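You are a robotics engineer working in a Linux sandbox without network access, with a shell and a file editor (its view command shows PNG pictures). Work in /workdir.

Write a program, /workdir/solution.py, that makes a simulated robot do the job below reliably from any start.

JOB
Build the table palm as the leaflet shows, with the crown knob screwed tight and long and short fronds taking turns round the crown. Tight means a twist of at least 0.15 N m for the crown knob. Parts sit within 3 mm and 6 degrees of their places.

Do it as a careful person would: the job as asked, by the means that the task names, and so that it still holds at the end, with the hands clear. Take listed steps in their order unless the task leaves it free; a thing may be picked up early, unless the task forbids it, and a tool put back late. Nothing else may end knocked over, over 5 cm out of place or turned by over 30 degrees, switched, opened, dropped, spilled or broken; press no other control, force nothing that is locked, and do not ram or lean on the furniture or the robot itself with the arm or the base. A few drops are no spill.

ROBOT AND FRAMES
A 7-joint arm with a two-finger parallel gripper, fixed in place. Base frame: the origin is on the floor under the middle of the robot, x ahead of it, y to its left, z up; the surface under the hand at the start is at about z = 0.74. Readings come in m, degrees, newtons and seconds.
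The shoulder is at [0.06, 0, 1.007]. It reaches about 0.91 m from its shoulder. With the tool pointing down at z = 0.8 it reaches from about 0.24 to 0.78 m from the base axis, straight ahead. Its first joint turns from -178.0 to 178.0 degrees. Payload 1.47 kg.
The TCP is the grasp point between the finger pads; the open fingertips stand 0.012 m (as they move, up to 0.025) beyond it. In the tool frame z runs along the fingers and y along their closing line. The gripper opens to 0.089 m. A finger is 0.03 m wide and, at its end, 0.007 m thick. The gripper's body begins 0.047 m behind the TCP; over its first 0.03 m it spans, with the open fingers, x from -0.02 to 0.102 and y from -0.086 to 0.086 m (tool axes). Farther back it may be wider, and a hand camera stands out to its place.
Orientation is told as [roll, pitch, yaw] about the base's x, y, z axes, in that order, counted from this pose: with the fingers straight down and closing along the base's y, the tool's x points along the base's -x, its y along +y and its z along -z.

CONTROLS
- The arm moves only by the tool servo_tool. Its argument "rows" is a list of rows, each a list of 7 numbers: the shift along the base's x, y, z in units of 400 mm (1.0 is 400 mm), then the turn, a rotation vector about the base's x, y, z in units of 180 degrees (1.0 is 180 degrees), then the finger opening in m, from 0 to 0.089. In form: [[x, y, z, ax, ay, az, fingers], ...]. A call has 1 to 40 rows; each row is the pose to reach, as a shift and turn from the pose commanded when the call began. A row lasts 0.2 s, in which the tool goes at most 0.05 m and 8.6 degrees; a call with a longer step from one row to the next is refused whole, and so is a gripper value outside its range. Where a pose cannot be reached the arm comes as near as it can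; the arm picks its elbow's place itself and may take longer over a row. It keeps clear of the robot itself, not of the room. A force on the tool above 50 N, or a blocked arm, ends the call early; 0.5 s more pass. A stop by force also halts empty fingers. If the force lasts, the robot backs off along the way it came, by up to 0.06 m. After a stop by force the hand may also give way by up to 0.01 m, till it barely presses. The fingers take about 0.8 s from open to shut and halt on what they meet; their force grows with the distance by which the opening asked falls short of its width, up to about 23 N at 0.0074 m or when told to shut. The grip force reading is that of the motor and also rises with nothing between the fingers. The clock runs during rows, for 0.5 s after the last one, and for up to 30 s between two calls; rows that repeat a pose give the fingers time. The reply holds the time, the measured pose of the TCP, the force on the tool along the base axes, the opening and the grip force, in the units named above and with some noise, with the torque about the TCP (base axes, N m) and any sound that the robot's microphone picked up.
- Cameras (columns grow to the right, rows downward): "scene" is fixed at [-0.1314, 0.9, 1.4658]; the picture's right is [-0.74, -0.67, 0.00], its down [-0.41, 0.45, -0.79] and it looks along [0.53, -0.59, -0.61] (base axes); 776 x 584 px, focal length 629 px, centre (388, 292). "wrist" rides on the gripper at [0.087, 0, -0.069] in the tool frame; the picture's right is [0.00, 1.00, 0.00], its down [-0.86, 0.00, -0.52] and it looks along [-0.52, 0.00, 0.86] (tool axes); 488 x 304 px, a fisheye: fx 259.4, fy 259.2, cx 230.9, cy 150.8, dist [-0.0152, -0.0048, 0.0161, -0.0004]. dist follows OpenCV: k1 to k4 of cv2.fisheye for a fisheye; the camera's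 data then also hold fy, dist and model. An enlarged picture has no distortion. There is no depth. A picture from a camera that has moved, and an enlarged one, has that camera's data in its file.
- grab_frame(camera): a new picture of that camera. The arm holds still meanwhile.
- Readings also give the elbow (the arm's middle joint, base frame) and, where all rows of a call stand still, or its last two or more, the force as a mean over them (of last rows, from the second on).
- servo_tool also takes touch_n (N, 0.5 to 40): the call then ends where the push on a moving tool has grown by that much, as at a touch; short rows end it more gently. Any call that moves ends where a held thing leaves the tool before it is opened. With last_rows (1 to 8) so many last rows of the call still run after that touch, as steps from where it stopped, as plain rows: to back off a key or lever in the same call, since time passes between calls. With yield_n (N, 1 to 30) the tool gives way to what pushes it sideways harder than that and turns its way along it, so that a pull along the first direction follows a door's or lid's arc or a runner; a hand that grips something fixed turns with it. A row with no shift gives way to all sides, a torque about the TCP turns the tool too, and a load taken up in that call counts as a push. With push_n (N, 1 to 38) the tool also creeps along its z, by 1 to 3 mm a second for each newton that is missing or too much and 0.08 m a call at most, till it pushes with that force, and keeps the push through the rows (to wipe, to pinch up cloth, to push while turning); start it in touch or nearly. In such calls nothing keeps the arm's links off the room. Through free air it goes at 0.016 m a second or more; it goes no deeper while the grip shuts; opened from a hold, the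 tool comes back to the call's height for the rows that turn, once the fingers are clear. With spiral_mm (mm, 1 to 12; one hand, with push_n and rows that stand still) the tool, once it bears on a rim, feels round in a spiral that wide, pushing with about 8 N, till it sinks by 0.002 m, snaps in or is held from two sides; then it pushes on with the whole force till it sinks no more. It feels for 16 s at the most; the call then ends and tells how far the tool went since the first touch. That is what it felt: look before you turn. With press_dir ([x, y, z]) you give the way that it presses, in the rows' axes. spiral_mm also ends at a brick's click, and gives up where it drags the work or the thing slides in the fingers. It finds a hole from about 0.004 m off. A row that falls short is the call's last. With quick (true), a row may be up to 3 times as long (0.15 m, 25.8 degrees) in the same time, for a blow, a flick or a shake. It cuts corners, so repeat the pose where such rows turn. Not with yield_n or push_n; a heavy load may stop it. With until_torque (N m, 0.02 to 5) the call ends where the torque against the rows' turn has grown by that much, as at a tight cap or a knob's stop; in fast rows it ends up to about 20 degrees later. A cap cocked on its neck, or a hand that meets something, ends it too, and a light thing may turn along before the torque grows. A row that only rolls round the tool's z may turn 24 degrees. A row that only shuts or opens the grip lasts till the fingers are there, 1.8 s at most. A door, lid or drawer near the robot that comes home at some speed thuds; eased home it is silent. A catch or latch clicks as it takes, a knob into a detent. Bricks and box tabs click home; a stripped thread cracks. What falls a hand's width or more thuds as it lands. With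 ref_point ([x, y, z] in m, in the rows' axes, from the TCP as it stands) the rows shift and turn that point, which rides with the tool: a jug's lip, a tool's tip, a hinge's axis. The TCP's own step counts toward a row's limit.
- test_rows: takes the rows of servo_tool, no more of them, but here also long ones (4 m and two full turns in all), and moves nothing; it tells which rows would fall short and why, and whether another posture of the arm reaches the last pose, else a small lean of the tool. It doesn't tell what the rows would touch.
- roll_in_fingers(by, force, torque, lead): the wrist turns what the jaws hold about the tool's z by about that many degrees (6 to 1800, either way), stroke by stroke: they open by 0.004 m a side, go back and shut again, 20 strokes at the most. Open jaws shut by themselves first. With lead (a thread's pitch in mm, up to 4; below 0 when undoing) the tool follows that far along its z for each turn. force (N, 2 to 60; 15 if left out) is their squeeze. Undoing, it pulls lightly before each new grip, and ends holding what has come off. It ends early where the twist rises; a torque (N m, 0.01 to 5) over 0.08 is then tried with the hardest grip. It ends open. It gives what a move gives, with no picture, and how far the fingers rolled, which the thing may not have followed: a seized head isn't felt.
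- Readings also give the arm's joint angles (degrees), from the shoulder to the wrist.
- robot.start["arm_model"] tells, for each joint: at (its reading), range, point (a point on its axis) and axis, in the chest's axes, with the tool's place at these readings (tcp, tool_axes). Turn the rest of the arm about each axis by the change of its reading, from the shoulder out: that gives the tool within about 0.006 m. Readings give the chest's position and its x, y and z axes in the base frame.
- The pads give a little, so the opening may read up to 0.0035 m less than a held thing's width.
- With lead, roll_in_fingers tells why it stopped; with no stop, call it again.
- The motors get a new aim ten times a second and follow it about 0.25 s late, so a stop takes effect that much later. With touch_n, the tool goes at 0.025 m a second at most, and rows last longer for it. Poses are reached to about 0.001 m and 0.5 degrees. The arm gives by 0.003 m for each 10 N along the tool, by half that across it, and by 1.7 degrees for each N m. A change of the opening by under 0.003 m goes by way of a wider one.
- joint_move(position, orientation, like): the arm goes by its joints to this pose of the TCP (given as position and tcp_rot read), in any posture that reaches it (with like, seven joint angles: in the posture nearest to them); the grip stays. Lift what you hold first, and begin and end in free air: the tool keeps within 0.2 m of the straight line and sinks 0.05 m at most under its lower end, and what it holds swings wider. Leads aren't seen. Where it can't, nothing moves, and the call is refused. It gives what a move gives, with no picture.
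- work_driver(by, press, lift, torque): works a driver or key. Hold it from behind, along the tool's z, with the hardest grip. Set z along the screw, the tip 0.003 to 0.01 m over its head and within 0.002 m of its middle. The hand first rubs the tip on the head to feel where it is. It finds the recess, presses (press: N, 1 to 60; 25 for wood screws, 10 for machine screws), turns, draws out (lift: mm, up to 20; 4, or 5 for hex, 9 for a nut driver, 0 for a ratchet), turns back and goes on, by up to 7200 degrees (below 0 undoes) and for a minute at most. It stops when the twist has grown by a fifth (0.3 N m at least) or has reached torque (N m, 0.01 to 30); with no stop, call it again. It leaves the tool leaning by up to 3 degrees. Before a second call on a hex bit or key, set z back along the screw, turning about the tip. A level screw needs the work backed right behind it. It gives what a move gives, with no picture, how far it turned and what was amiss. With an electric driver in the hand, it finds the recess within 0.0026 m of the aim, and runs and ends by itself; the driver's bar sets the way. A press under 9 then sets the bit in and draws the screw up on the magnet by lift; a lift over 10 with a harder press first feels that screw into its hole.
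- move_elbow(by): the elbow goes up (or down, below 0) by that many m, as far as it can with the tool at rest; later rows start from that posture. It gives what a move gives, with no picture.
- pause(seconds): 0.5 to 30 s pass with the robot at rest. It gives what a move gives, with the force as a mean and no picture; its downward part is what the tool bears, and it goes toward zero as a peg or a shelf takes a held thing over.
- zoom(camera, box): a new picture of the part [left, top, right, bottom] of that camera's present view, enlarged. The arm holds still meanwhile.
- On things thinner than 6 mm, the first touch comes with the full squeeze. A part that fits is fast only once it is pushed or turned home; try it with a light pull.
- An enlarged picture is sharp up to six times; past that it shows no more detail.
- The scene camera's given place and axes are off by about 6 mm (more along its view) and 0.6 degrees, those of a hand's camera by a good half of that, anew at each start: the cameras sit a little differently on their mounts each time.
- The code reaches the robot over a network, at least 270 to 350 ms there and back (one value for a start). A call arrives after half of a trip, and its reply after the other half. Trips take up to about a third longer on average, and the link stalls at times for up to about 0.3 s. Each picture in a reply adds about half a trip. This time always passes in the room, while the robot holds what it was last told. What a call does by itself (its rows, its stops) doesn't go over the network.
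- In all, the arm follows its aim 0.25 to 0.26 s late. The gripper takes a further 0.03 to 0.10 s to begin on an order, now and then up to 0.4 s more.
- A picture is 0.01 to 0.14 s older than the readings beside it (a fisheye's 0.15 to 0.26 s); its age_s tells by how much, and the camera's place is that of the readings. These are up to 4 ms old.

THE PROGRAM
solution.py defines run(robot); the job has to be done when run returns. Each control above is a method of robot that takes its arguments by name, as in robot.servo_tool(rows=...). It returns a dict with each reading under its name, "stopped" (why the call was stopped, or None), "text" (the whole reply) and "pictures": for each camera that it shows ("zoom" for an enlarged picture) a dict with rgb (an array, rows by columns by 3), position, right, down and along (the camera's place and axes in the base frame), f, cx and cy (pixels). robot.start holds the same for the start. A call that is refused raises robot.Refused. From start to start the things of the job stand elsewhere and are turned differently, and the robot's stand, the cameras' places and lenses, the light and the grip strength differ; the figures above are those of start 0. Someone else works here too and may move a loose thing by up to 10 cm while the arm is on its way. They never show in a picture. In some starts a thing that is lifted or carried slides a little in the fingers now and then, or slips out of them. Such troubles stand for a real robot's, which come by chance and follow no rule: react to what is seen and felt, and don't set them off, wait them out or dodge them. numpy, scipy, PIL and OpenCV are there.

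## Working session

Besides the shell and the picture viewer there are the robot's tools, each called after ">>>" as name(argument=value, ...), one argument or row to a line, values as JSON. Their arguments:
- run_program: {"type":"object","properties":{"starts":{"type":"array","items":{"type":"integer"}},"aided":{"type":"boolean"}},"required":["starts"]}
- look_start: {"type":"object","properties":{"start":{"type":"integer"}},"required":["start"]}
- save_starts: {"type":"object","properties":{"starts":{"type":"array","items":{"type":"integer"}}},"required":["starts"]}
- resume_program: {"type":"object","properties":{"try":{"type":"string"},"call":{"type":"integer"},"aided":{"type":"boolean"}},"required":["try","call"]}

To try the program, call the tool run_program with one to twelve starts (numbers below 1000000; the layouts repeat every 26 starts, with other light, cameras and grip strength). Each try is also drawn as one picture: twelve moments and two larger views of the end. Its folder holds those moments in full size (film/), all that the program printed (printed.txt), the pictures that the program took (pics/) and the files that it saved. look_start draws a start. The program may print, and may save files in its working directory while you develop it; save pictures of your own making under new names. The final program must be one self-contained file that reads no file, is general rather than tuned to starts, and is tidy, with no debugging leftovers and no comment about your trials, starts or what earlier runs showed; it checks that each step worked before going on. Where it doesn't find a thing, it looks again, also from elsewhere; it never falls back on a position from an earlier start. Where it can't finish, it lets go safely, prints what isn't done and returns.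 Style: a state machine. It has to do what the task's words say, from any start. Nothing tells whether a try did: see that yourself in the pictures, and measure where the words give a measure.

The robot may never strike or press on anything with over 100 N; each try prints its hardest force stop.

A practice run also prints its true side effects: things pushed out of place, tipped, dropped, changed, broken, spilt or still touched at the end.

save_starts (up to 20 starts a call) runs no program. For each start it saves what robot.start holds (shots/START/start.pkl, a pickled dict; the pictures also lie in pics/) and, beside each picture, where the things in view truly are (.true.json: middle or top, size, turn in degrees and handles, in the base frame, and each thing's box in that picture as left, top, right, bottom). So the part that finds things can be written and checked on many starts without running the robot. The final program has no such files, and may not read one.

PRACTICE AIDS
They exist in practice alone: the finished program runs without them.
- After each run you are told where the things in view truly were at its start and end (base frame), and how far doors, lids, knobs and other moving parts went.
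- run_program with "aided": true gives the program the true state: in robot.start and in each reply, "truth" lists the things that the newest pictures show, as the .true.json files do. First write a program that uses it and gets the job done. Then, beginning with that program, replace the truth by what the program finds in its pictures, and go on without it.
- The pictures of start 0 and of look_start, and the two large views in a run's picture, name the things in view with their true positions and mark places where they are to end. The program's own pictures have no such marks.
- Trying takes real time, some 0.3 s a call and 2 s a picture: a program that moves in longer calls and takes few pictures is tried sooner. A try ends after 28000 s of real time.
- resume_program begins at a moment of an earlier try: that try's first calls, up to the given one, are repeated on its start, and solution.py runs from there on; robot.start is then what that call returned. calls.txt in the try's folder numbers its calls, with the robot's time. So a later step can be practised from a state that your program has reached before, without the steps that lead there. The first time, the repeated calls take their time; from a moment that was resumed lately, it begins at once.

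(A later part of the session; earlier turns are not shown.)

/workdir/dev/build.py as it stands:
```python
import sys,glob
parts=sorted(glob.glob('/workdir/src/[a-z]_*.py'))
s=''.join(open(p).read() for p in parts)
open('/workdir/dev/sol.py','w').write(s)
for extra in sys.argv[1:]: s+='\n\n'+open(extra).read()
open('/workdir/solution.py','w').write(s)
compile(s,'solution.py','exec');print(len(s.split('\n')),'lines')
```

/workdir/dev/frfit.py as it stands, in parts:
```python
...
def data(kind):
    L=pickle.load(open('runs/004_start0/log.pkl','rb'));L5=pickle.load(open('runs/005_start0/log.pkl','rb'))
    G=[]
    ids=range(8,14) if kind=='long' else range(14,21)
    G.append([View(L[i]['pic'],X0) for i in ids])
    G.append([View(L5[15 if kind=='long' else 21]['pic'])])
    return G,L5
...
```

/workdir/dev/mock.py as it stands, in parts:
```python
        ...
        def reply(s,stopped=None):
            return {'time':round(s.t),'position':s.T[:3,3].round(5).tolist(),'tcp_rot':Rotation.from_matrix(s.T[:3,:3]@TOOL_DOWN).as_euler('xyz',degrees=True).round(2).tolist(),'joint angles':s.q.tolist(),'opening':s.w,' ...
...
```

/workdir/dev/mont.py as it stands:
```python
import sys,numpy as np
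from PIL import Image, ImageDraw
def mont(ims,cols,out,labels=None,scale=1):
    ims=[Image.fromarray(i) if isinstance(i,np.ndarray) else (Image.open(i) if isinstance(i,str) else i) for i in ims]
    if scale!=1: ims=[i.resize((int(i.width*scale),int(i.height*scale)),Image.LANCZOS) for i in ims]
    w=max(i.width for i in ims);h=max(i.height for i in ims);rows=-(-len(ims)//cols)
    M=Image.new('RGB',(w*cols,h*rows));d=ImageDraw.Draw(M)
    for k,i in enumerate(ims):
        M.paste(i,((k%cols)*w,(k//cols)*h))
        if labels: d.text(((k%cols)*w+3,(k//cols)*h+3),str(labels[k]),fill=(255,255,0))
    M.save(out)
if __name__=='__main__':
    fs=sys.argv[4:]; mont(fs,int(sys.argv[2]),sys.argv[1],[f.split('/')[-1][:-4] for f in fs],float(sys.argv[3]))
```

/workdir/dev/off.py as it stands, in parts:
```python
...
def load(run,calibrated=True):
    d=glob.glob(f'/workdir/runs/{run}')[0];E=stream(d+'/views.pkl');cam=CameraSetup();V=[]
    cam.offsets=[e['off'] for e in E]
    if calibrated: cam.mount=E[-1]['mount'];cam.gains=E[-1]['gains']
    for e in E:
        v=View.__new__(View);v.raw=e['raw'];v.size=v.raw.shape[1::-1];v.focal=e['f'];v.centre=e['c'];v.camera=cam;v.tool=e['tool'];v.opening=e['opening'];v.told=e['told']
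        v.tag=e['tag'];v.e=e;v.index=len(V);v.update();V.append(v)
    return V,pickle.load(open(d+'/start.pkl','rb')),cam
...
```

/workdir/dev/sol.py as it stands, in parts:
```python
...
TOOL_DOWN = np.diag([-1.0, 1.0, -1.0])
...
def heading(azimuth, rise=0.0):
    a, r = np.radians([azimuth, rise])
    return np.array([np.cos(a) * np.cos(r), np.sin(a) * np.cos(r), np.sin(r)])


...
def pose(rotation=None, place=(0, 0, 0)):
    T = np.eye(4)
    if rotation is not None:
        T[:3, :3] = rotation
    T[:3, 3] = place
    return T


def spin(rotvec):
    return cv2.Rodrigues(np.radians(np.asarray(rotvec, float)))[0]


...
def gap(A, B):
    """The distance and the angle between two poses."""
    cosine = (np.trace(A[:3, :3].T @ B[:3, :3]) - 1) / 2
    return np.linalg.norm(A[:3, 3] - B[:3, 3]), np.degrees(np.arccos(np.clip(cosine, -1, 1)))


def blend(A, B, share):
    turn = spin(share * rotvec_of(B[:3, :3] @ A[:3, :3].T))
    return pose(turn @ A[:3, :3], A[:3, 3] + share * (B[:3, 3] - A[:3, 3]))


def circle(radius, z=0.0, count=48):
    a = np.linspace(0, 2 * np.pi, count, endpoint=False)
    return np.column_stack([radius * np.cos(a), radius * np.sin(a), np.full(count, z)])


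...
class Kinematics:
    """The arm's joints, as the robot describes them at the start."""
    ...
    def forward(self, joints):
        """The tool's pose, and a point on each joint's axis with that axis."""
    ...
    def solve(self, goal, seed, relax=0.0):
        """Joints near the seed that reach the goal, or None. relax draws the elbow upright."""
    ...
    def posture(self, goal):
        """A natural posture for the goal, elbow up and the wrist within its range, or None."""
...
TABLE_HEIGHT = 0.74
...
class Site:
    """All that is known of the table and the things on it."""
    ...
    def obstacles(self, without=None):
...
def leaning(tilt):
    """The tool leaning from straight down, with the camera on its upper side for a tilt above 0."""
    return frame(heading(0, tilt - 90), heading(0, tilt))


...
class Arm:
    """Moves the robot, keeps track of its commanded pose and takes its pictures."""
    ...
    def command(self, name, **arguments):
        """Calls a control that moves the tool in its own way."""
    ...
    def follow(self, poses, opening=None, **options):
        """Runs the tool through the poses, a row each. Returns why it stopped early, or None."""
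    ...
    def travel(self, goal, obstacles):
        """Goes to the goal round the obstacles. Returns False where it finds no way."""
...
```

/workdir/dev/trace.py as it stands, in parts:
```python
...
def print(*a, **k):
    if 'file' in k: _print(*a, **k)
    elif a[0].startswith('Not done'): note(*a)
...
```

```bash
cd /workdir && python dev/build.py >/dev/null; cut -c1-190 runs/021_start0/log.txt; cat runs/021_start0/printed.txt
```

```text
start t 0.0 J [  65  -16  -32  122   -9   72 -143] plan [  30  -13    0  122    0   71 -150] dev 0.044 elbow [0.0682, -0.0443, 1.3026] [ 0.07  -0.044  1.301] None []
go1 r0 t 1.8 J [  58  -15  -27  120   -7   73 -107] plan [  27  -13    0  120    0   73 -113] dev 0.036 elbow [0.0659, -0.0393, 1.3022] [ 0.065 -0.038  1.302] None []
go1 r5 t 3.6 J [ 51 -14 -24 119  -6  74 -70] plan [ 25 -13   0 119   0  74 -76] dev 0.030 elbow [0.059, -0.0339, 1.3024] [ 0.06  -0.033  1.303] None []
go1 r10 t 5.4 J [ 46 -13 -21 117  -5  75 -40] plan [ 23 -12   0 117  -1  75 -45] dev 0.025 elbow [0.0579, -0.0291, 1.3016] [ 0.06  -0.027  1.304] None []
go1 r15 t 7.2 J [ 40 -12 -18 116  -4  76  -4] plan [ 21 -12   0 116   0  76  -7] dev 0.020 elbow [0.0616, -0.0219, 1.3054] [ 0.059 -0.022  1.304] None []
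go1 r20 t 8.4 J [ 39 -12 -17 116  -4  76   3] plan [ 20 -12   0 116   0  76   0] dev 0.019 elbow [0.0562, -0.0182, 1.304] [ 0.059 -0.02   1.304] None []
still t 10.4 J [ 39 -12 -17 116  -4  76   3] plan [ 20 -12   0 116   0  76   0] dev 0.019 elbow [0.0562, -0.0182, 1.304] [ 0.059 -0.02   1.304] None []
move_elbow t 11.5 J [ 39 -12 -17 116  -4  76   3] plan [ 20 -12   0 116   0  76   0] dev 0.019 elbow [0.0562, -0.0182, 1.304] [ 0.059 -0.02   1.304] None ['out of reach, approached as far as
still t 13.5 J [ 39 -12 -17 116  -4  76   3] plan [ 20 -12   0 116   0  76   0] dev 0.019 elbow [0.0562, -0.0182, 1.304] [ 0.059 -0.02   1.304] None []
down t 16.5 J [ 42 -12 -20 123  -5  68   4] plan [ 20 -11   0 123   0  67   0] dev 0.021 elbow [0.0627, -0.0194, 1.3064] [ 0.064 -0.021  1.304] None []
up t 17.9 J [ 42 -13 -19 116  -5  76   4] plan [ 20 -12   0 116   0  76   0] dev 0.023 elbow [0.0595, -0.0243, 1.3058] [ 0.058 -0.025  1.304] None []
go2 r0 t 19.8 J [ 44  -8 -23 110  -2  82 -38] plan [ 19  -8   0 110   1  82 -40] dev 0.016 elbow [0.079, -0.0095, 1.3025] [ 0.079 -0.01   1.304] None []
go2 r5 t 21.7 J [ 45  -5 -25 107   1  86 -75] plan [ 18  -4   0 107   3  86 -76] dev 0.010 elbow [0.0907, 0.0, 1.3052] [0.092 0.    1.303] None []
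go2 r10 t 23.5 J [  43    0  -27  102    5   92 -117] plan [  17    0    0  102    6   92 -117] dev 0.001 elbow [0.111, 0.0123, 1.3022] [0.109 0.014 1.3  ] None []
go2 r15 t 25.4 J [  40    4  -27   98   10   97 -157] plan [  15    4    0   97    8   97 -156] dev 0.008 elbow [0.129, 0.0285, 1.2967] [0.127 0.026 1.296] None []
go2 r20 t 26.4 J [  40    4  -27   98   10   97 -157] plan [  15    4    0   98    8   97 -156] dev 0.008 elbow [0.129, 0.0285, 1.2967] [0.127 0.026 1.296] None []
still t 28.4 J [  40    4  -27   98   10   97 -157] plan [  15    4    0   98    8   97 -156] dev 0.008 elbow [0.129, 0.0285, 1.2967] [0.127 0.026 1.296] None []
joint_move t 30.0 J [  13    4    2   98    8   97 -155] plan [  15    4    0   98    8   97 -156] dev 0.001 elbow [0.1275, 0.0174, 1.2934] [0.129 0.018 1.296] None []
still t 32.0 J [  13    4    2   98    8   97 -155] plan [  15    4    0   98    8   97 -156] dev 0.001 elbow [0.1275, 0.0174, 1.2934] [0.129 0.018 1.296] None []
down t 35.1 J [  13    4    2  105    8   89 -156] plan [  15    4    0  105    8   89 -157] dev 0.001 elbow [0.1298, 0.0192, 1.2976] [0.131 0.018 1.296] None []
up t 36.3 J [  13    4    2   98    8   97 -155] plan [  15    4    0   98    8   97 -156] dev 0.001 elbow [0.1292, 0.0161, 1.2957] [0.129 0.018 1.296] None []
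go3 r0 t 38.3 J [  27   34   14   57    3  118 -158] plan [  35   34    1   56    9  119 -162] dev 0.015 elbow [0.2387, 0.1046, 1.2212] [0.237 0.106 1.222] None []
go3 r5 t 39.5 J [  28   35   14   55    3  119 -158] plan [  35   34    1   55    9  119 -162] dev 0.015 elbow [0.2399, 0.1096, 1.2193] [0.239 0.108 1.219] None []
still t 41.5 J [  28   35   14   55    3  119 -158] plan [  35   34    1   55    9  119 -162] dev 0.015 elbow [0.2399, 0.1096, 1.2193] [0.239 0.108 1.219] None []
move_elbow t 42.6 J [  28   35   14   55    3  119 -158] plan [  35   34    1   55    9  119 -162] dev 0.015 elbow [0.2399, 0.1096, 1.2193] [0.239 0.108 1.219] None ['out of reach, approache
still t 44.7 J [  28   35   14   55    3  119 -158] plan [  35   34    1   56    9  119 -162] dev 0.015 elbow [0.2399, 0.1096, 1.2193] [0.239 0.108 1.219] None []
down t 47.7 J [  28   33   11   66    4  110 -160] plan [  35   32    1   66    8  110 -163] dev 0.014 elbow [0.2345, 0.1043, 1.2251] [0.233 0.105 1.226] None []
up t 49.1 J [  29   35   12   55    4  119 -159] plan [  35   34    1   55    8  119 -162] dev 0.012 elbow [0.2401, 0.1096, 1.2201] [0.238 0.11  1.219] None []
go4 r0 t 51.1 J [  30   33    4   57    4  119 -125] plan [  32   33    1   57    6  119 -126] dev 0.004 elbow [0.2343, 0.1055, 1.224] [0.235 0.105 1.223] None []
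go4 r5 t 53.1 J [ 31  30  -3  61   5 116 -91] plan [ 29  30   0  61   4 116 -90] dev 0.004 elbow [0.2298, 0.0989, 1.2315] [0.227 0.099 1.233] None []
go4 r10 t 55.0 J [ 35  30 -13  63   6 116 -58] plan [ 26  29   0  63   1 116 -55] dev 0.016 elbow [0.2233, 0.0985, 1.235] [0.223 0.098 1.236] None []
go4 r15 t 56.8 J [ 37  28 -20  67   6 114 -24] plan [ 23  27   0  67  -1 114 -18] dev 0.025 elbow [0.2171, 0.0931, 1.2411] [0.216 0.094 1.243] None []
go4 r20 t 58.6 J [ 38  28 -26  68   5 114   4] plan [ 21  26   0  68  -3 114  11] dev 0.033 elbow [0.2139, 0.0922, 1.2457] [0.215 0.093 1.244] None []
go4 r25 t 60.4 J [ 42  28 -37  70   6 113  37] plan [ 17  24   0  70  -5 113  47] dev 0.047 elbow [0.2125, 0.0934, 1.2438] [0.211 0.095 1.246] None []
go4 r30 t 62.4 J [ 45  28 -45  73   6 112  71] plan [ 14  23   0  73  -8 112  83] dev 0.059 elbow [0.2054, 0.0953, 1.2451] [0.207 0.096 1.247] None []
go4 r35 t 64.2 J [ 50  30 -55  76   7 111 104] plan [ 11  21   0  76 -10 111 119] dev 0.075 elbow [0.2024, 0.102, 1.2491] [0.204 0.102 1.247] None []
go4 r40 t 66.0 J [ 52  32 -65  79   9 109 136] plan [  7  19   0  79 -12 110 155] dev 0.095 elbow [0.2055, 0.1135, 1.2427] [0.204 0.109 1.244] None []
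go4 r45 t 67.0 J [ 53  32 -65  80   9 109 137] plan [  7  18   0  79 -12 109 155] dev 0.094 elbow [0.2021, 0.1076, 1.2448] [0.202 0.108 1.246] None []
still t 69.1 J [ 53  32 -65  80   9 109 137] plan [  7  18   0  79 -12 109 155] dev 0.095 elbow [0.2021, 0.1076, 1.2448] [0.202 0.108 1.245] None []
joint_move t 71.3 J [  7  18   0  80 -12 109 155] plan [  7  18   0  79 -12 109 155] dev 0.000 elbow [0.2015, 0.0165, 1.2637] [0.201 0.017 1.269] None []
still t 73.4 J [  7  18   0  79 -12 110 155] plan [  7  18   0  79 -12 109 155] dev 0.000 elbow [0.2018, 0.0175, 1.2667] [0.202 0.017 1.268] None []
down t 76.4 J [  7  18  -1  87 -11 102 157] plan [  7  19   0  87 -11 102 157] dev 0.000 elbow [0.2018, 0.0175, 1.2667] [0.202 0.017 1.268] None []
up t 77.6 J [  7  19  -1  79 -11 110 155] plan [  7  19   0  79 -11 109 155] dev 0.001 elbow [0.2003, 0.0167, 1.263] [0.202 0.018 1.268] None []
go5 r0 t 80.5 J [  5  18   3  75  -7 113 127] plan [  7  18   0  75  -6 113 126] dev 0.003 elbow [0.2021, 0.0134, 1.2695] [0.202 0.015 1.269] None []
go5 r5 t 82.3 J [  1  18   8  76  -1 111  91] plan [  8  18   0  76   1 111  90] dev 0.008 elbow [0.1984, 0.0115, 1.2711] [0.199 0.01  1.27 ] None []
go5 r10 t 84.1 J [ -2  16  13  79   6 108  56] plan [  8  16   0  79   9 109  53] dev 0.012 elbow [0.1935, 0.0052, 1.2736] [0.193 0.006 1.274] None []
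go5 r15 t 86.1 J [ -6  16  17  81  12 105  24] plan [  8  15   0  81  15 106  21] dev 0.016 elbow [0.1877, 0.0049, 1.2769] [0.189 0.003 1.275] None []
go5 r20 t 88.1 J [ -9  15  22  85  18 101 -14] plan [  9  14   0  85  23 102 -17] dev 0.019 elbow [0.1851, -0.0003, 1.2761] [ 0.184 -0.     1.278] None []
go5 r25 t 89.9 J [-13  14  26  88  25  97 -51] plan [  9  13   0  88  30  99 -55] dev 0.022 elbow [0.178, -0.0042, 1.2815] [ 0.178 -0.003  1.28 ] None []
go5 r30 t 91.8 J [-16  13  30  92  33  92 -90] plan [ 10  11   0  91  38  95 -94] dev 0.024 elbow [0.1742, -0.0025, 1.2827] [ 0.172 -0.004  1.283] None []
go5 r35 t 93.6 J [ -20   13   35   98   36   86 -112] plan [  10   11    0   97   42   90 -116] dev 0.030 elbow [0.1732, -0.0082, 1.2802] [ 0.173 -0.009  1.282] None []
still t 95.6 J [ -20   13   35   98   36   86 -112] plan [  10   11    0   97   42   90 -116] dev 0.030 elbow [0.1732, -0.0082, 1.2802] [ 0.173 -0.009  1.282] None []
move_elbow t 96.8 J [ -20   13   35   98   36   86 -112] plan [  10   11    0   97   42   90 -116] dev 0.030 elbow [0.1732, -0.0082, 1.2802] [ 0.173 -0.009  1.282] None ['out of reach, appro
still t 98.8 J [ -20   13   35   98   36   86 -112] plan [  10   11    0   97   42   90 -116] dev 0.030 elbow [0.1732, -0.0082, 1.2802] [ 0.173 -0.009  1.282] None []
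down t 101.8 J [ -19   15   35  104   35   80 -116] plan [  11   13    1  103   42   84 -121] dev 0.034 elbow [0.182, -0.0125, 1.2793] [ 0.182 -0.011  1.279] None []
up t 103.0 J [ -20   13   35   98   36   86 -112] plan [  11   11    0   97   42   90 -116] dev 0.029 elbow [0.1706, -0.0079, 1.2816] [ 0.17  -0.008  1.284] None []
go6 r0 t 105.3 J [-15  11  32  93  25  92 -78] plan [ 14  10   0  93  30  94 -82] dev 0.024 elbow [0.1652, -0.002, 1.2869] [1.640e-01 1.000e-03 1.286e+00] None []
go6 r5 t 107.2 J [ -9   9  30  92  12  96 -40] plan [ 18   8   0  92  15  97 -43] dev 0.019 elbow [0.1563, 0.0122, 1.2867] [0.155 0.011 1.289] None []
go6 r10 t 109.2 J [ -4   8  28  90  -2 100  -1] plan [ 22   7   0  90   1 100  -4] dev 0.015 elbow [0.1489, 0.02, 1.2909] [0.148 0.019 1.291] None []
go6 r15 t 111.0 J [  0   6  26  94 -14  99  34] plan [ 24   5   0  94 -12  98  33] dev 0.011 elbow [0.1365, 0.0225, 1.2948] [0.137 0.023 1.294] None []
go6 r20 t 112.8 J [  4   4  25  99 -27  96  72] plan [ 27   3   1  99 -25  96  71] dev 0.007 elbow [0.1282, 0.0267, 1.2958] [0.126 0.027 1.296] None []
go6 r25 t 114.7 J [  6   2  25 104 -40  94 112] plan [ 29   2   2 104 -40  93 112] dev 0.003 elbow [0.1137, 0.0265, 1.2985] [0.114 0.029 1.299] None []
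go6 r30 t 116.1 J [  6   2  25 108 -42  90 120] plan [ 30   2   2 108 -41  89 119] dev 0.004 elbow [0.1155, 0.0261, 1.2988] [0.116 0.029 1.298] None []
still t 118.1 J [  6   2  25 108 -42  90 120] plan [ 30   2   2 108 -41  89 119] dev 0.004 elbow [0.1155, 0.0261, 1.2988] [0.116 0.029 1.298] None []
joint_move t 119.7 J [  6   2  25 108 -42  90 120] plan [ 30   2   2 108 -41  89 119] dev 0.004 elbow [0.1155, 0.0261, 1.2988] [0.116 0.029 1.298] None []
still t 121.7 J [  6   2  25 108 -42  90 120] plan [ 30   2   2 108 -41  89 119] dev 0.004 elbow [0.1155, 0.0261, 1.2988] [0.116 0.029 1.298] None []
down t 124.7 J [  6   5  25 113 -43  85 125] plan [ 30   4   1 114 -42  84 124] dev 0.009 elbow [0.1315, 0.0295, 1.2943] [0.128 0.03  1.295] None []
up t 126.2 J [  7   2  25 108 -42  90 120] plan [ 30   2   2 108 -41  90 119] dev 0.004 elbow [0.118, 0.0303, 1.2982] [0.117 0.029 1.298] None []
go7 r0 t 128.1 J [  3  -4  20 113 -26  80  74] plan [ 22  -4   2 113 -27  80  75] dev 0.006 elbow [0.0911, 0.0171, 1.3056] [0.088 0.02  1.303] None []
go7 r5 t 130.0 J [  2 -10  13 118  -9  70  30] plan [ 15 -10   1 118 -12  70  31] dev 0.010 elbow [0.0593, 0.0109, 1.3054] [0.059 0.011 1.305] None []
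go7 r10 t 131.8 J [  4 -14   6 120   2  63  -1] plan [ 10 -14   0 120   0  63   0] dev 0.007 elbow [0.0404, 0.0046, 1.3056] [0.041 0.004 1.304] None []
still t 133.8 J [  4 -14   6 120   2  63  -1] plan [ 10 -14   0 120   0  63   0] dev 0.007 elbow [0.0404, 0.0046, 1.3056] [0.041 0.004 1.304] None []
move_elbow t 134.9 J [  4 -14   6 120   2  63  -1] plan [ 10 -14   0 120   0  63   0] dev 0.007 elbow [0.0404, 0.0046, 1.3056] [0.041 0.004 1.304] None ['out of reach, approached as far as t
still t 137.0 J [  4 -14   6 120   2  63  -1] plan [ 10 -14   0 120   0  63   0] dev 0.007 elbow [0.0404, 0.0046, 1.3056] [0.041 0.004 1.304] None []
down t 140.0 J [  4 -12   6 127   2  55  -1] plan [ 10 -12   0 127   0  55   0] dev 0.006 elbow [0.0472, 0.0035, 1.3058] [0.048 0.004 1.305] None []
up t 141.2 J [  4 -14   6 120   2  63  -1] plan [ 10 -14   0 120   0  63   0] dev 0.007 elbow [0.0427, 0.0044, 1.3053] [0.042 0.004 1.304] None []
```

```bash
cd /workdir && export OMP_NUM_THREADS=1 && cat > dev/w12.py <<'EOF'
import sys;sys.path.insert(0,'/workdir/dev')
from off import *
st=pickle.load(open('/workdir/shots/0/start.pkl','rb')) if glob.glob('/workdir/shots/0/start.pkl') else None
K=Kinematics(st)
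D=pickle.load(open('/workdir/runs/021_start0/data.pkl','rb'))
def track(q,A,B,n=5):
    for i in range(n): q=K.solve(blend(A,B,(i+1)/n),q)
    return q
q=None
for a,b in zip(D,D[1:]):
    if b[0] in('joint_move',):
        mids=[K.forward(a[2]+(b[2]-a[2])*s)[0] for s in (0.25,0.5,0.75)]
        print('wobble',a[2].round(),b[2].round(),[( (m[:3,3]-a[1][:3,3]).round(3), round(gap(m,a[1])[1],1)) for m in mids][1])
    if q is None or b[0] in('joint_move','still'): q=b[2].copy();continue
    q=track(q,a[1],b[1])
    print(b[0],b[2].round().astype(int),q.round().astype(int),round(np.linalg.norm(K.forward(q)[1][3]-K.forward(b[2])[1][3]),3))
print(K.points.round(3),K.axes.round(2),K.zero)
EOF
python dev/w12.py
```

```text
go1 r5 [ 51 -14 -24 119  -6  74 -70] [ 52 -14 -24 119  -7  74 -70] 0.001
go1 r10 [ 46 -13 -21 117  -5  75 -40] [ 48 -13 -22 117  -6  75 -40] 0.002
go1 r15 [ 40 -12 -18 116  -4  76  -4] [ 43 -13 -20 116  -5  76  -4] 0.003
go1 r20 [ 39 -12 -17 116  -4  76   3] [ 42 -13 -20 116  -5  76   4] 0.003
move_elbow [ 39 -12 -17 116  -4  76   3] [ 39 -12 -17 116  -4  76   3] 0.0
down [ 42 -12 -20 123  -5  68   4] [ 39 -11 -18 123  -4  67   3] 0.003
up [ 42 -13 -19 116  -5  76   4] [ 39 -13 -17 116  -4  76   3] 0.003
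go2 r0 [ 44  -8 -23 110  -2  82 -38] [ 42  -8 -22 110  -2  82 -38] 0.001
go2 r5 [ 45  -5 -25 107   1  86 -75] [ 44  -5 -25 107   1  86 -75] 0.0
go2 r10 [  43    0  -27  102    5   92 -117] [  44    0  -27  102    5   92 -117] 0.0
go2 r15 [  40    4  -27   98   10   97 -157] [  42    4  -28   97   10   97 -157] 0.001
go2 r20 [  40    4  -27   98   10   97 -157] [  42    4  -28   97   10   97 -157] 0.001
wobble [  40.    4.  -27.   98.   10.   97. -157.] [  13.    4.    2.   98.    8.   97. -155.] (array([ 0.   ,  0.   , -0.001]), np.float64(0.1))
down [  13    4    2  105    8   89 -156] [  13    4    2  105    8   89 -156] 0.0
up [  13    4    2   98    8   97 -155] [  13    4    2   98    8   97 -155] 0.0
go3 r0 [  27   34   14   57    3  118 -158] [  28   34   13   57    4  118 -158] 0.001
go3 r5 [  28   35   14   55    3  119 -158] [  28   34   13   56    4  119 -158] 0.001
move_elbow [  28   35   14   55    3  119 -158] [  28   35   14   55    3  119 -158] 0.0
down [  28   33   11   66    4  110 -160] [  27   33   13   66    3  110 -160] 0.003
up [  29   35   12   55    4  119 -159] [  28   35   14   55    3  119 -158] 0.002
go4 r0 [  30   33    4   57    4  119 -125] [  29   33    5   57    4  119 -125] 0.001
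go4 r5 [ 31  30  -3  61   5 116 -91] [ 31  30  -3  61   5 116 -91] 0.001
go4 r10 [ 35  30 -13  63   6 116 -58] [ 33  30 -11  63   5 116 -58] 0.003
go4 r15 [ 37  28 -20  67   6 114 -24] [ 36  28 -19  67   5 115 -23] 0.002
go4 r20 [ 38  28 -26  68   5 114   4] [ 38  28 -25  68   5 114   4] 0.001
go4 r25 [ 42  28 -37  70   6 113  37] [ 40  28 -34  70   5 113  38] 0.004
go4 r30 [ 45  28 -45  73   6 112  71] [ 44  28 -42  73   5 112  72] 0.004
go4 r35 [ 50  30 -55  76   7 111 104] [ 47  28 -52  76   6 110 106] 0.008
go4 r40 [ 52  32 -65  79   9 109 136] [ 51  30 -62  79   7 109 138] 0.009
go4 r45 [ 53  32 -65  80   9 109 137] [ 51  30 -62  80   7 109 138] 0.008
wobble [ 53.  32. -65.  80.   9. 109. 137.] [  7.  18.  -0.  80. -12. 109. 155.] (array([-0.002, -0.006, -0.029]), np.float64(4.9))
down [  7  18  -1  87 -11 102 157] [  7  18   0  87 -11 102 157] 0.0
up [  7  19  -1  79 -11 110 155] [  7  19   0  79 -11 109 155] 0.001
go5 r0 [  5  18   3  75  -7 113 127] [  4  18   4  75  -7 113 127] 0.001
go5 r5 [  1  18   8  76  -1 111  91] [  0  18   9  76  -1 111  91] 0.001
go5 r10 [ -2  16  13  79   6 108  56] [ -4  17  15  79   5 108  56] 0.002
go5 r15 [ -6  16  17  81  12 105  24] [ -7  16  19  81  11 105  24] 0.002
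go5 r20 [ -9  15  22  85  18 101 -14] [-11  15  24  85  18 101 -13] 0.002
go5 r25 [-13  14  26  88  25  97 -51] [-15  14  28  88  25  97 -51] 0.002
go5 r30 [-16  13  30  92  33  92 -90] [-18  13  32  92  32  92 -90] 0.002
go5 r35 [ -20   13   35   98   36   86 -112] [ -19   13   34   98   36   86 -112] 0.001
move_elbow [ -20   13   35   98   36   86 -112] [ -20   13   35   98   35   86 -112] 0.0
down [ -19   15   35  104   35   80 -116] [ -20   15   35  104   35   79 -116] 0.0
up [ -20   13   35   98   36   86 -112] [ -20   13   35   98   36   86 -112] 0.001
go6 r0 [-15  11  32  93  25  92 -78] [-16  11  33  93  25  92 -78] 0.001
go6 r5 [ -9   9  30  92  12  96 -40] [-10   9  31  92  11  96 -39] 0.001
go6 r10 [ -4   8  28  90  -2 100  -1] [ -6   8  30  90  -2 100  -1] 0.001
go6 r15 [  0   6  26  94 -14  99  34] [ -2   6  29  94 -14  99  35] 0.001
go6 r20 [  4   4  25  99 -27  96  72] [  1   4  28  99 -27  97  72] 0.001
go6 r25 [  6   2  25 104 -40  94 112] [  3   2  29 104 -40  94 112] 0.0
go6 r30 [  6   2  25 108 -42  90 120] [  3   2  29 108 -42  90 120] 0.001
wobble [  6.   2.  25. 108. -42.  90. 120.] [  6.   2.  25. 108. -42.  90. 120.] (array([0., 0., 0.]), np.float64(0.1))
down [  6   5  25 113 -43  85 125] [  6   5  25 113 -43  85 125] 0.0
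up [  7   2  25 108 -42  90 120] [  6   2  25 108 -42  90 120] 0.0
go7 r0 [  3  -4  20 113 -26  80  74] [  3  -4  21 113 -26  80  74] 0.0
go7 r5 [  2 -10  13 118  -9  70  30] [  2 -10  12 118  -9  70  30] 0.0
go7 r10 [  4 -14   6 120   2  63  -1] [  4 -14   5 120   2  63  -1] 0.0
move_elbow [  4 -14   6 120   2  63  -1] [  4 -14   6 120   2  63  -1] 0.0
down [  4 -12   6 127   2  55  -1] [  4 -12   6 127   2  55  -1] 0.0
up [  4 -14   6 120   2  63  -1] [  4 -14   6 120   2  63  -1] 0.0
[[ 0.06   0.     1.007]
 [ 0.06   0.     1.007]
 [ 0.026 -0.072  1.289]
 [ 0.07  -0.044  1.301]
 [ 0.355  0.157  1.267]
 [ 0.355  0.157  1.267]
 [ 0.416  0.202  1.17 ]] [[ 0.    0.    1.  ]
 [-0.91  0.42  0.  ]
 [-0.11 -0.24  0.96]
 [-0.56  0.82  0.14]
 [ 0.76  0.57 -0.31]
 [-0.6   0.8   0.  ]
 [ 0.    0.   -1.  ]] [  64.9   -15.67  -31.56  121.85   -8.56   71.78 -143.04]
```

```bash
cd /workdir && cat > dev/x_elbow.py <<'EOF'
# ---- experiment
import pickle
def run(robot):
    arm = Arm(robot); K = arm.joints_model
    site = Site(TABLE_HEIGHT, K.shoulder); ob = site.obstacles()
    def log(tag):
        p = K.posture(arm.tool)
        e = K.forward(arm.joints)[1][3]
        dev = -1 if p is None else np.linalg.norm(K.forward(p)[1][3] - e)
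        with open('log.txt', 'a') as f:
            print(tag, 't', arm.reply['time'], 'J', arm.joints.round().astype(int), 'plan', None if p is None else p.round().astype(int), 'dev %.3f' % dev, (1000*(arm.tool[:3,3]-goal[:3,3])).round(1), round(gap(arm.tool, goal)[1],2), arm.reply.get('stopped'),
                  [l for l in arm.reply.get('text','').split('\n') if 'reach' in l or 'leant' in l or 'elbow ' in l], file=f)
    def P(az, r, z, side, tilt):
        return pose(spin(side * Z) @ leaning(tilt), K.shoulder * [1,1,0] + r * heading(az) + z * Z)
    def jm(T):
        angles = Rotation.from_matrix(T[:3, :3] @ TOOL_DOWN).as_euler("xyz", degrees=True)
        try:
            arm.command("joint_move", position=T[:3, 3].tolist(), orientation=angles.tolist(), like=K.posture(T).tolist()); log('joint_move')
        except Trouble as t:
            print(t)
    for r, z in ((.62, 1.05), (.45, 1.05), (.3, 1.05)):
        side = -150
        goal = P(10, r, z, side, 0); arm.travel(goal, ob); log('go'); jm(goal)
        for turn in (25, 40, 70, 110, -245):
            side += turn
            goal = P(10, r, z, side, 0); arm.follow([P(10, r, z, s, 0) for s in np.linspace(side - turn, side, abs(turn)//7 + 2)[1:]]); log(f'roll{turn}'); jm(goal)
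    for g in ((40, .5, 1.05, 100, 30), (45, .52, 1.07, 110, 35), (0, .45, 1.05, -130, 30), (0, .45, 1.05, -100, 30)):
        goal = P(*g); jm(goal)
EOF
python dev/build.py dev/x_elbow.py; ls shots | head -30; export OMP_NUM_THREADS=1; cat > /tmp/mast.py <<'EOF'
import pickle,glob,numpy as np,cv2
tiles=[]
for d in sorted(glob.glob('/workdir/runs/020_start*'))[:8]:
    st=pickle.load(open(d+'/start.pkl','rb'));p=st['pictures']['scene'];im=np.array(p['rgb'])[...,::-1].copy()
    im=np.clip(255*(im/255.)**0.6,0,255).astype(np.uint8)
    print(d,st['chest position'],np.round(st['arm_model']['point'][0],3),np.round(p['position'],3))
    for z in np.arange(0.745,1.5,0.05):
      for dx in (0,):
        v=np.array([-0.108,0.17,z])-p['position'];c=np.array([v@p['right'],v@p['down']])/(v@p['along'])*p['f']+[p['cx'],p['cy']]
        cv2.circle(im,tuple(c.round().astype(int).tolist()),3,(0,0,255),-1)
    tiles.append(cv2.resize(im,(388,292)))
cv2.imwrite('/tmp/mast.png',np.vstack([np.hstack(tiles[:4]),np.hstack(tiles[4:])]))
EOF
python /tmp/mast.py
```

```text
2579 lines
0
1
10
11
12
2
3
4
5
6
7
8
9
/workdir/runs/020_start104 [0.0002, -0.0002, 1.0072] [0.06 0.   0.  ] [-0.173  0.631  1.692]
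/workdir/runs/020_start106 [-0.0001, 0.0001, 1.007] [0.06 0.   0.  ] [0.165 0.783 1.66 ]
/workdir/runs/020_start107 [-0.0001, 0.0001, 1.0072] [0.06 0.   0.  ] [0.009 0.632 1.697]
/workdir/runs/020_start108 [-0.0, -0.0, 1.007] [0.06 0.   0.  ] [0.184 0.696 1.636]
/workdir/runs/020_start109 [0.0003, 0.0001, 1.0068] [0.06 0.   0.  ] [-0.047  0.689  1.673]
/workdir/runs/020_start110 [0.0001, -0.0001, 1.0069] [0.06 0.   0.  ] [-0.006  1.131  1.814]
/workdir/runs/020_start111 [-0.0, 0.0001, 1.007] [0.06 0.   0.  ] [0.269 1.004 1.427]
/workdir/runs/020_start113 [0.0001, 0.0001, 1.0072] [0.06 0.   0.  ] [0.092 0.818 1.659]
```

>>> run_program(
  starts=[0],
  aided=true,
)

```text
start 0: the program ran to its end; ended at 109 s after 41 calls; force stops 0; side effects: none; picture: runs/022_start0/film.png
truly, at the start (base frame, m): weighted palm pot middle [0.567, 0.175, 0.851], turned 162.0 degrees; trunk foot middle [0.361, 0.423, 0.761], turned 94.0 degrees; trunk section middle [0.446, 0.347, 0.761], turned -179.0 degrees; trunk section middle [0.557, 0.385, 0.753], turned 161.0 degrees; trunk section middle [0.318, 0.33, 0.761], turned -145.0 degrees; trunk section middle [0.243, 0.602, 0.753], turned -34.0 degrees; coconut ring middle [0.382, 0.206, 0.748], turned -93.0 degrees; slotted crown middle [0.275, 0.434, 0.757], turned 73.0 degrees; long frond middle [0.344, 0.025, 0.775], turned -2.0 degrees; short frond middle [0.292, 0.142, 0.75], turned -153.0 degrees; long frond middle [0.339, -0.105, 0.775], turned -2.0 degrees; short frond middle [0.329, -0.039, 0.794], turned -2.0 degrees; long frond middle [0.503, -0.313, 0.768], turned 157.0 degrees; short frond middle [0.412, -0.31, 0.752], turned -167.0 degrees; long frond middle [0.336, -0.17, 0.775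], turned -2.0 degrees; short frond middle [0.466, -0.11, 0.794], turned -2.0 degrees
truly, at the end (base frame, m): weighted palm pot middle [0.567, 0.175, 0.851], turned 162.0 degrees; trunk foot middle [0.361, 0.423, 0.761], turned 94.0 degrees; trunk section middle [0.446, 0.347, 0.761], turned -179.0 degrees; trunk section middle [0.557, 0.385, 0.753], turned 161.0 degrees; trunk section middle [0.318, 0.33, 0.761], turned -145.0 degrees; trunk section middle [0.243, 0.602, 0.753], turned -34.0 degrees; coconut ring middle [0.382, 0.206, 0.748], turned -93.0 degrees; slotted crown middle [0.275, 0.434, 0.757], turned 73.0 degrees; long frond middle [0.344, 0.025, 0.775], turned -2.0 degrees; short frond middle [0.292, 0.142, 0.75], turned -153.0 degrees; long frond middle [0.339, -0.105, 0.775], turned -2.0 degrees; short frond middle [0.329, -0.039, 0.794], turned -2.0 degrees; long frond middle [0.503, -0.313, 0.768], turned 157.0 degrees; short frond middle [0.412, -0.31, 0.752], turned -167.0 degrees; long frond middle [0.336, -0.17, 0.775], turned -2.0 degrees; short frond middle [0.466, -0.11, 0.794], turned -2.0 degrees
```

View /tmp/mast.png

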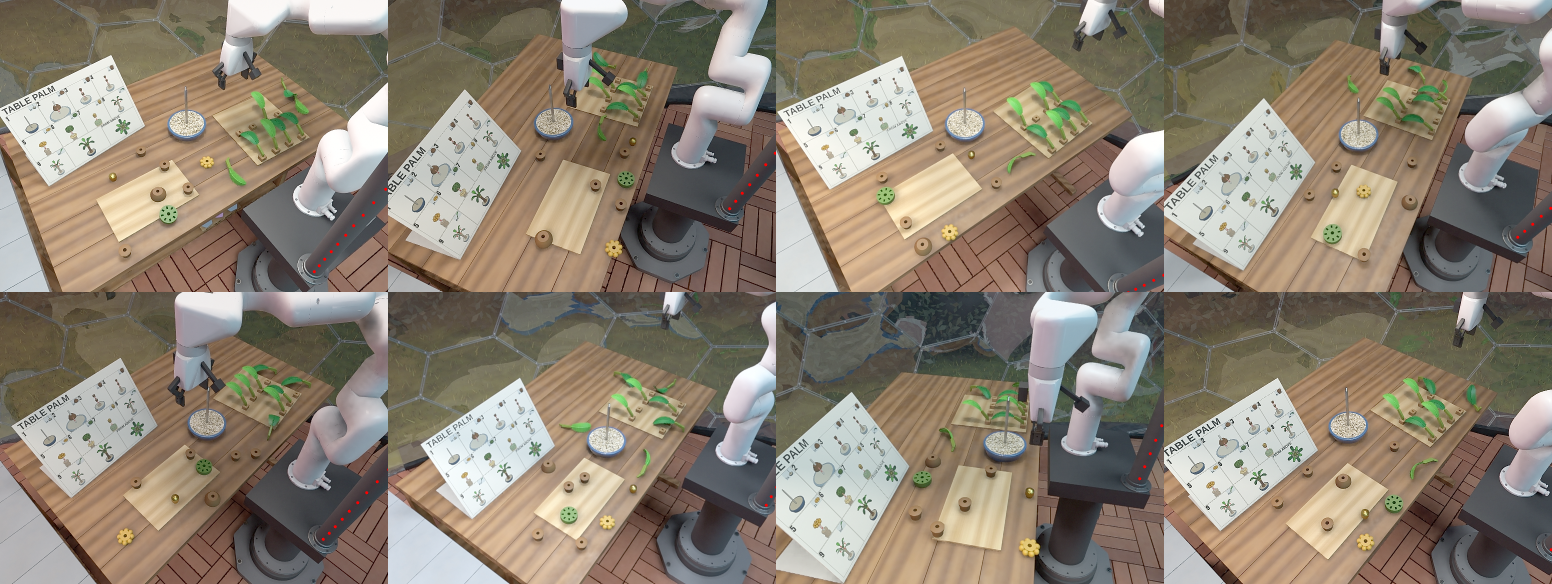

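```bash
cd /workdir && python dev/build.py >/dev/null; cut -c1-170 runs/022_start0/log.txt; cat runs/022_start0/printed.txt
```

```text
go t 10.7 J [ 38  40 -51  58  30  93 146] plan [ 10  32   0  60   0  88 160] dev 0.066 [ 0.1 -0.3 -0.3] 0.14 None []
joint_move t 12.7 J [ 11  32  -1  59   1  89 160] plan [ 10  32   0  59   0  89 160] dev 0.002 [ 0.  -0.2  0.1] 0.14 None []
roll25 t 14.3 J [  9  32   2  60  -1  88 136] plan [ 10  32   0  60   0  88 135] dev 0.002 [0.2 0.2 0.4] 0.33 None []
joint_move t 15.4 J [  9  32   2  60  -1  88 136] plan [ 10  32   0  60   0  88 135] dev 0.002 [0.1 0.3 0.4] 0.32 None []
roll40 t 17.6 J [ 6 32  7 59 -4 89 97] plan [10 32  0 59  0 89 95] dev 0.009 [-0.5  0.3 -0.4] 0.47 None []
joint_move t 18.7 J [ 9 32  2 60 -1 88 96] plan [10 32  0 60  0 88 95] dev 0.002 [ 0.2 -0.4  0.2] 0.14 None []
roll70 t 21.8 J [ 3 33 12 59 -6 89 28] plan [10 32  0 59  0 89 25] dev 0.014 [0.7 0.7 0. ] 0.37 None []
joint_move t 23.0 J [ 8 32  3 60 -2 89 26] plan [10 32  0 59  0 89 25] dev 0.003 [ 0.  -0.1  0.4] 0.17 None []
roll110 t 27.1 J [ -1  33  19  60 -10  89 -80] plan [ 10  32   0  60   0  88 -85] dev 0.023 [-0.7  0.6 -1. ] 0.2 None []
joint_move t 28.7 J [ 10  32   1  59   0  89 -85] plan [ 10  32   0  59   0  89 -85] dev 0.001 [-0.1 -0.2 -0.1] 0.14 None []
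roll-245 t 36.7 J [ 30  35 -34  59  19  90 151] plan [ 10  32   0  60   0  88 160] dev 0.042 [-0.6  0.1  0.5] 0.22 None []
joint_move t 38.4 J [ 10  32  -1  59   1  89 160] plan [ 10  32   0  59   0  89 160] dev 0.001 [0.3 0.2 0.2] 0.17 None []
go t 40.5 J [ 11  -6  -1 110   0  76 160] plan [ 10  -6   0 110   0  76 160] dev 0.001 [-2.3 -0.2 -1.6] 0.33 None []
joint_move t 41.6 J [ 11  -6  -1 109   0  76 160] plan [ 10  -6   0 109   0  76 160] dev 0.001 [0.1 0.4 0. ] 0.37 None []
roll25 t 43.2 J [ 12  -6  -2 110   0  76 135] plan [ 10  -6   0 110   0  76 135] dev 0.001 [ 0.2  0.  -0.4] 0.42 None []
joint_move t 44.2 J [ 12  -6  -2 109   0  76 135] plan [ 10  -6   0 109   0  76 135] dev 0.001 [ 0.1  0.  -0.6] 0.24 None []
roll40 t 46.2 J [ 13  -6  -3 110   0  76  95] plan [ 10  -6   0 110   0  76  95] dev 0.002 [-0.1 -0.3 -0.1] 0.37 None []
joint_move t 47.3 J [ 13  -6  -3 110   0  76  95] plan [ 10  -6   0 110   0  76  95] dev 0.002 [-0.2  0.  -0.1] 0.33 None []
roll70 t 50.3 J [ 16  -6  -5 110  -1  76  26] plan [ 10  -6   0 110   0  76  25] dev 0.003 [ 0.3 -0.3  0.3] 0.24 None []
joint_move t 51.5 J [ 16  -6  -5 110  -1  76  26] plan [ 10  -6   0 110   0  76  25] dev 0.003 [-0.1  0.4  0.2] 0.25 None []
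roll110 t 55.5 J [ 19  -6  -9 110  -1  76 -84] plan [ 10  -5   0 109   0  76 -85] dev 0.004 [ 0.5  0.7 -0.9] 0.3 None []
joint_move t 56.6 J [ 10  -6   0 110   0  76 -85] plan [ 10  -6   0 110   0  76 -85] dev 0.000 [-0.5 -0.1  0.1] 0.17 None []
roll-245 t 64.6 J [  0  -6  10 110   1  76 159] plan [ 10  -6   0 110   0  76 160] dev 0.005 [0.  0.2 0.3] 0.28 None []
joint_move t 65.9 J [  9  -6   1 110   0  76 160] plan [ 10  -6   0 110   0  76 160] dev 0.000 [-0.1  0.2  0.1] 0.2 None []
go t 67.7 J [  9 -36   0 135   0  80 160] plan [ 10 -36   0 135   0  80 160] dev 0.002 [-1.1 -0.8 -0.6] 0.3 None []
joint_move t 68.8 J [ 11 -35  -1 135  -1  81 161] plan [ 10 -35   0 135   0  81 160] dev 0.003 [-0.1  0.2 -0.2] 0.22 None []
roll25 t 70.4 J [ 16 -35  -5 134  -3  81 138] plan [ 10 -35   0 135   0  81 135] dev 0.018 [-0.4  0.6  0.1] 0.33 None []
joint_move t 71.6 J [ 10 -35   0 135   0  81 135] plan [ 10 -35   0 135   0  81 135] dev 0.001 [-0.3  0.2 -0.3] 0.22 None []
roll40 t 73.6 J [ 18 -36  -6 135  -4  81  99] plan [ 10 -35   0 135   0  80  95] dev 0.023 [0.4 0.6 0.6] 0.22 None []
joint_move t 74.8 J [ 11 -36  -1 135   0  80  96] plan [ 10 -36   0 135   0  80  95] dev 0.003 [-0.1 -0.1  0.4] 0.22 None []
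roll70 t 77.9 J [ 28 -36 -13 135  -8  81  33] plan [ 10 -35   0 135   0  81  25] dev 0.051 [-0.3 -0.1 -0.6] 0.28 None []
joint_move t 79.3 J [  9 -35   1 135   0  81  25] plan [ 10 -35   0 135   0  81  25] dev 0.002 [-0.  -0.3 -0.4] 0.22 None []
roll110 t 83.3 J [ 35 -37 -18 134 -11  82 -73] plan [ 10 -35   0 134   0  81 -85] dev 0.074 [0.7 0.1 0.7] 0.22 None []
joint_move t 84.9 J [ 11 -36   0 135   0  80 -84] plan [ 10 -35   0 135   0  80 -85] dev 0.002 [0.1 0.6 0. ] 0.22 None []
roll-245 t 92.9 J [-48 -50  38 133  28  90 129] plan [ 10 -35   0 135   0  80 160] dev 0.196 [ 1.4 -0.2  0.5] 0.3 None []
joint_move t 95.1 J [ 11 -35  -1 135   0  80 160] plan [ 10 -35   0 135   0  80 160] dev 0.004 [ 0.1 -0.  -0.7] 0.33 None []
joint_move t 100.9 J [ 33  -5  -4 115  32  64 -84] plan [ 30  -5  -2 115  32  64 -84] dev 0.001 [ 0.5 -0.3  0. ] 0.2 None []
joint_move t 102.0 J [ 34   0  -3 107  37  69 -91] plan [ 33   0  -1 107  37  69 -91] dev 0.000 [-0.1  0.6 -0.5] 0.39 None []
joint_move t 107.6 J [ 12  13  -2  88 -19 103 140] plan [ 11  13   0  88 -19 103 140] dev 0.001 [-0.4  0.3 -0.1] 0.2 None []
joint_move t 109.0 J [ 13   2   1 103 -27  88 119] plan [ 14   2   1 103 -27  88 119] dev 0.000 [-0.2  0.5 -0.2] 0.32 None []
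```

```bash
cd /workdir && cat dev/ed.py dev/mock.py dev/w1.py | head -150
```

```text
def sub(path, old, new, count=1):
    path='/workdir/src/'+path if '/' not in path else path
    s=open(path).read()
    assert old in s, (path, old[:70])
    open(path,'w').write(s.replace(old,new,count))
def between(path, first, last, new):
    path='/workdir/src/'+path if '/' not in path else path
    s=open(path).read();a=s.index(first);b=s.index(last,a)
    open(path,'w').write(s[:a]+new+s[b:])
# offline smoke test: ideal robot, perception stubbed; uses the debug build in solution.py
import sys,os,pickle,glob,time;sys.path.insert(0,'/workdir/dev')
import off
src=open('/workdir/solution.py').read()
def play(run,k=0,edit=None):
    S=[s for s in off.stream(f'/workdir/runs/{run}/states.pkl') if s[0]=='choose'];st=pickle.load(open(f'/workdir/runs/{run}/start.pkl','rb'))
    d=f'/tmp/mock_{run}';os.makedirs(d,exist_ok=True);os.chdir(d);[os.remove(f) for f in glob.glob('*')]
    G={};exec(compile(src,'solution.py','exec'),G);globals().update({k:v for k,v in G.items() if k[0]!='_' and k not in('print','run')})
    K={k.name:k for k in TRUNK+[KNOB,LONG,SHORT]}
    class R:
        class Refused(Exception): pass
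        start=st
        def __init__(s):
            s.kin=Kinematics(st);s.T=pose(TOOL_DOWN,st['position']);s.q=np.array(st['joint angles'],float);s.w=.089;s.t=0
        def reply(s,stopped=None):
            return {'time':round(s.t),'position':s.T[:3,3].round(5).tolist(),'tcp_rot':Rotation.from_matrix(s.T[:3,:3]@TOOL_DOWN).as_euler('xyz',degrees=True).round(2).tolist(),'joint angles':s.q.tolist(),'opening':s.w,'grasp_force':0,'wrist_force':[0,0,0],'stopped':stopped,'text':''}
        def servo_tool(s,rows,**o):
            j=G['_JOB'][0];base=s.T.copy();tag=G['TAG'][0];s.t+=1+.2*len(rows)
            for r in np.array(rows):
                T=pose(spin(r[3:6]*180)@base[:3,:3],base[:3,3]+.4*r[:3]);a,b=gap(T,s.T)
                if a>.05 or b>8.6: raise s.Refused(f'step {a} {b}')
                s.w=max(r[6],j.plan.hold.width) if j.plan and tag!='survey' and r[6]<j.plan.hold.width else r[6]
                if 'touch_n' in o and tag!='pick':
                    z=j.tool_for(j.plan.goal)[2,3]-{'thread':1,'screw':.005}.get(tag,0)
                    if T[2,3]<z: T[2,3]=z;s.T=T;return s.reply('touch')
                q=s.kin.solve(T,s.q,.1)
                if q is None or abs(q[6])>178: G['note']('!! unreachable row',tag,T[:3,3],s.q);q=s.kin.posture(T)
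                s.T=T;s.q=s.q if q is None else q
            return s.reply()
        def pause(s,**o): return s.reply()
        def move_elbow(s,**o): return s.reply()
        def roll_in_fingers(s,**o): return s.reply('twist')
        def zoom(s,**o):
            C=s.T@CAMERA;return {'pictures':{'zoom':dict(rgb=np.zeros((8,8,3),np.uint8),f=10,cx=4,cy=4,position=C[:3,3],along=C[:3,2],right=C[:3,0])}}
    J=lambda:G['_JOB'][0]
    def survey(self):
        site=self.site
        if site.pot is None:
            _,_,_,site.table,site.pot,site.leaflet,site.rack,site.boards,L,B,*_=S[k]
            site.loose=[Part(K[n],T) for n,T in L];site.built=[Part(K[n],T) for n,T in B]
            if edit: edit(self)
        self.passed_over,self.must_look=[],False
        return self.measure_crown if any(p.kind is KNOB for p in site.built) else self.choose
    Job.survey=survey
    def settled(p):
        if isinstance(p.kind,Round):
            t=min(p.kind.tilts,key=lambda t:abs(t-p.tilt)-(30*(t==0) if p.tilt<33 else 0));m=p.middle.copy();m[2]=J().site.floor(m[None])[0]
            return Part(p.kind,p.kind.resting(t,azimuth_of(p.pose[:3,2])*(t%180>0),m))
        return p
    G.update(identify=lambda *a:settled(J().part),refit=lambda v,p,s:p,still_there=lambda *a:True,fit_pot=lambda v,T,**k:T,fit_in_hand=lambda v,p,s:p.pose,on_trunk=lambda *a:True,
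        guess_crown=lambda v,w,s:s.crown().pose,fit_crown=lambda v,s,*a:s.crown().pose,palm_still_there=lambda *a:True,fit_frond=lambda v,f,*a:Part(f.kind,f.pose,.95),fit_outline=lambda v,s,T,*a:(T,.9,1),fit_holder=lambda v,h,s:h)
    t=time.process_time();G['run'](R());N=open('notes.txt').read().split('\n')
    print(run,N[-2].split('cpu')[0],f'cpu {time.process_time()-t:.0f}',[l.split()[3] for l in N if ' plan ' in l and l.split()[3] not in('plant','thread','screw')],'; '.join(l[:110] for l in N if '!!' in l or 'Not done' in l),flush=True)
if __name__=='__main__':
    for run in sys.argv[1:]: play(run)
import sys;sys.path.insert(0,'/workdir/dev')
from off import *
def case(run,call,name):
    S=states(run);V,st,cam=load(run);C=calls(run);e=state_at(S,call,name);site=e['site']
    c=max(k for k in C if k<=call);arm=arm_at(st,V[e['view']-1],C[c][0],C[c][2]);arm.joints=arm.joints_model.posture(arm.tool);arm.load=apply(e['in_hand'],e['part'].kind.cloud)
    return e,site,arm,V
if __name__=='__main__':
  for run,call,name,h in (('020_start110',686,'set_down',.04),('020_start110',833,'set_down',.04)):
    e,site,arm,V=case(run,call,name)
    S=states(run);e=[s for s in S if s['name']==name and s['call']>=call-4][0];site=e['site'];C=calls(run);arm.tool=arm.aim=C[e['call']][0];arm.joints=arm.joints_model.posture(arm.tool)
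    ob=site.obstacles();K=arm.joints_model;print(run,e['call'],arm.tool[:3,3],arm.joints.round(),site.pot[:3,3],len(site.built),arm.clearance(ob,arm.aim),ob.arm(K.links(arm.joints)))
    g=shifted(e['goal'],h*Z)@inverse(e['in_hand']);p=K.posture(g);print(' goal',g[:3,3],p,p is not None and (arm.clearance(ob,g),ob.arm(K.links(p))))
    t=time.time();r=arm.route(g,p,ob);print(r and len(r),time.time()-t)
```

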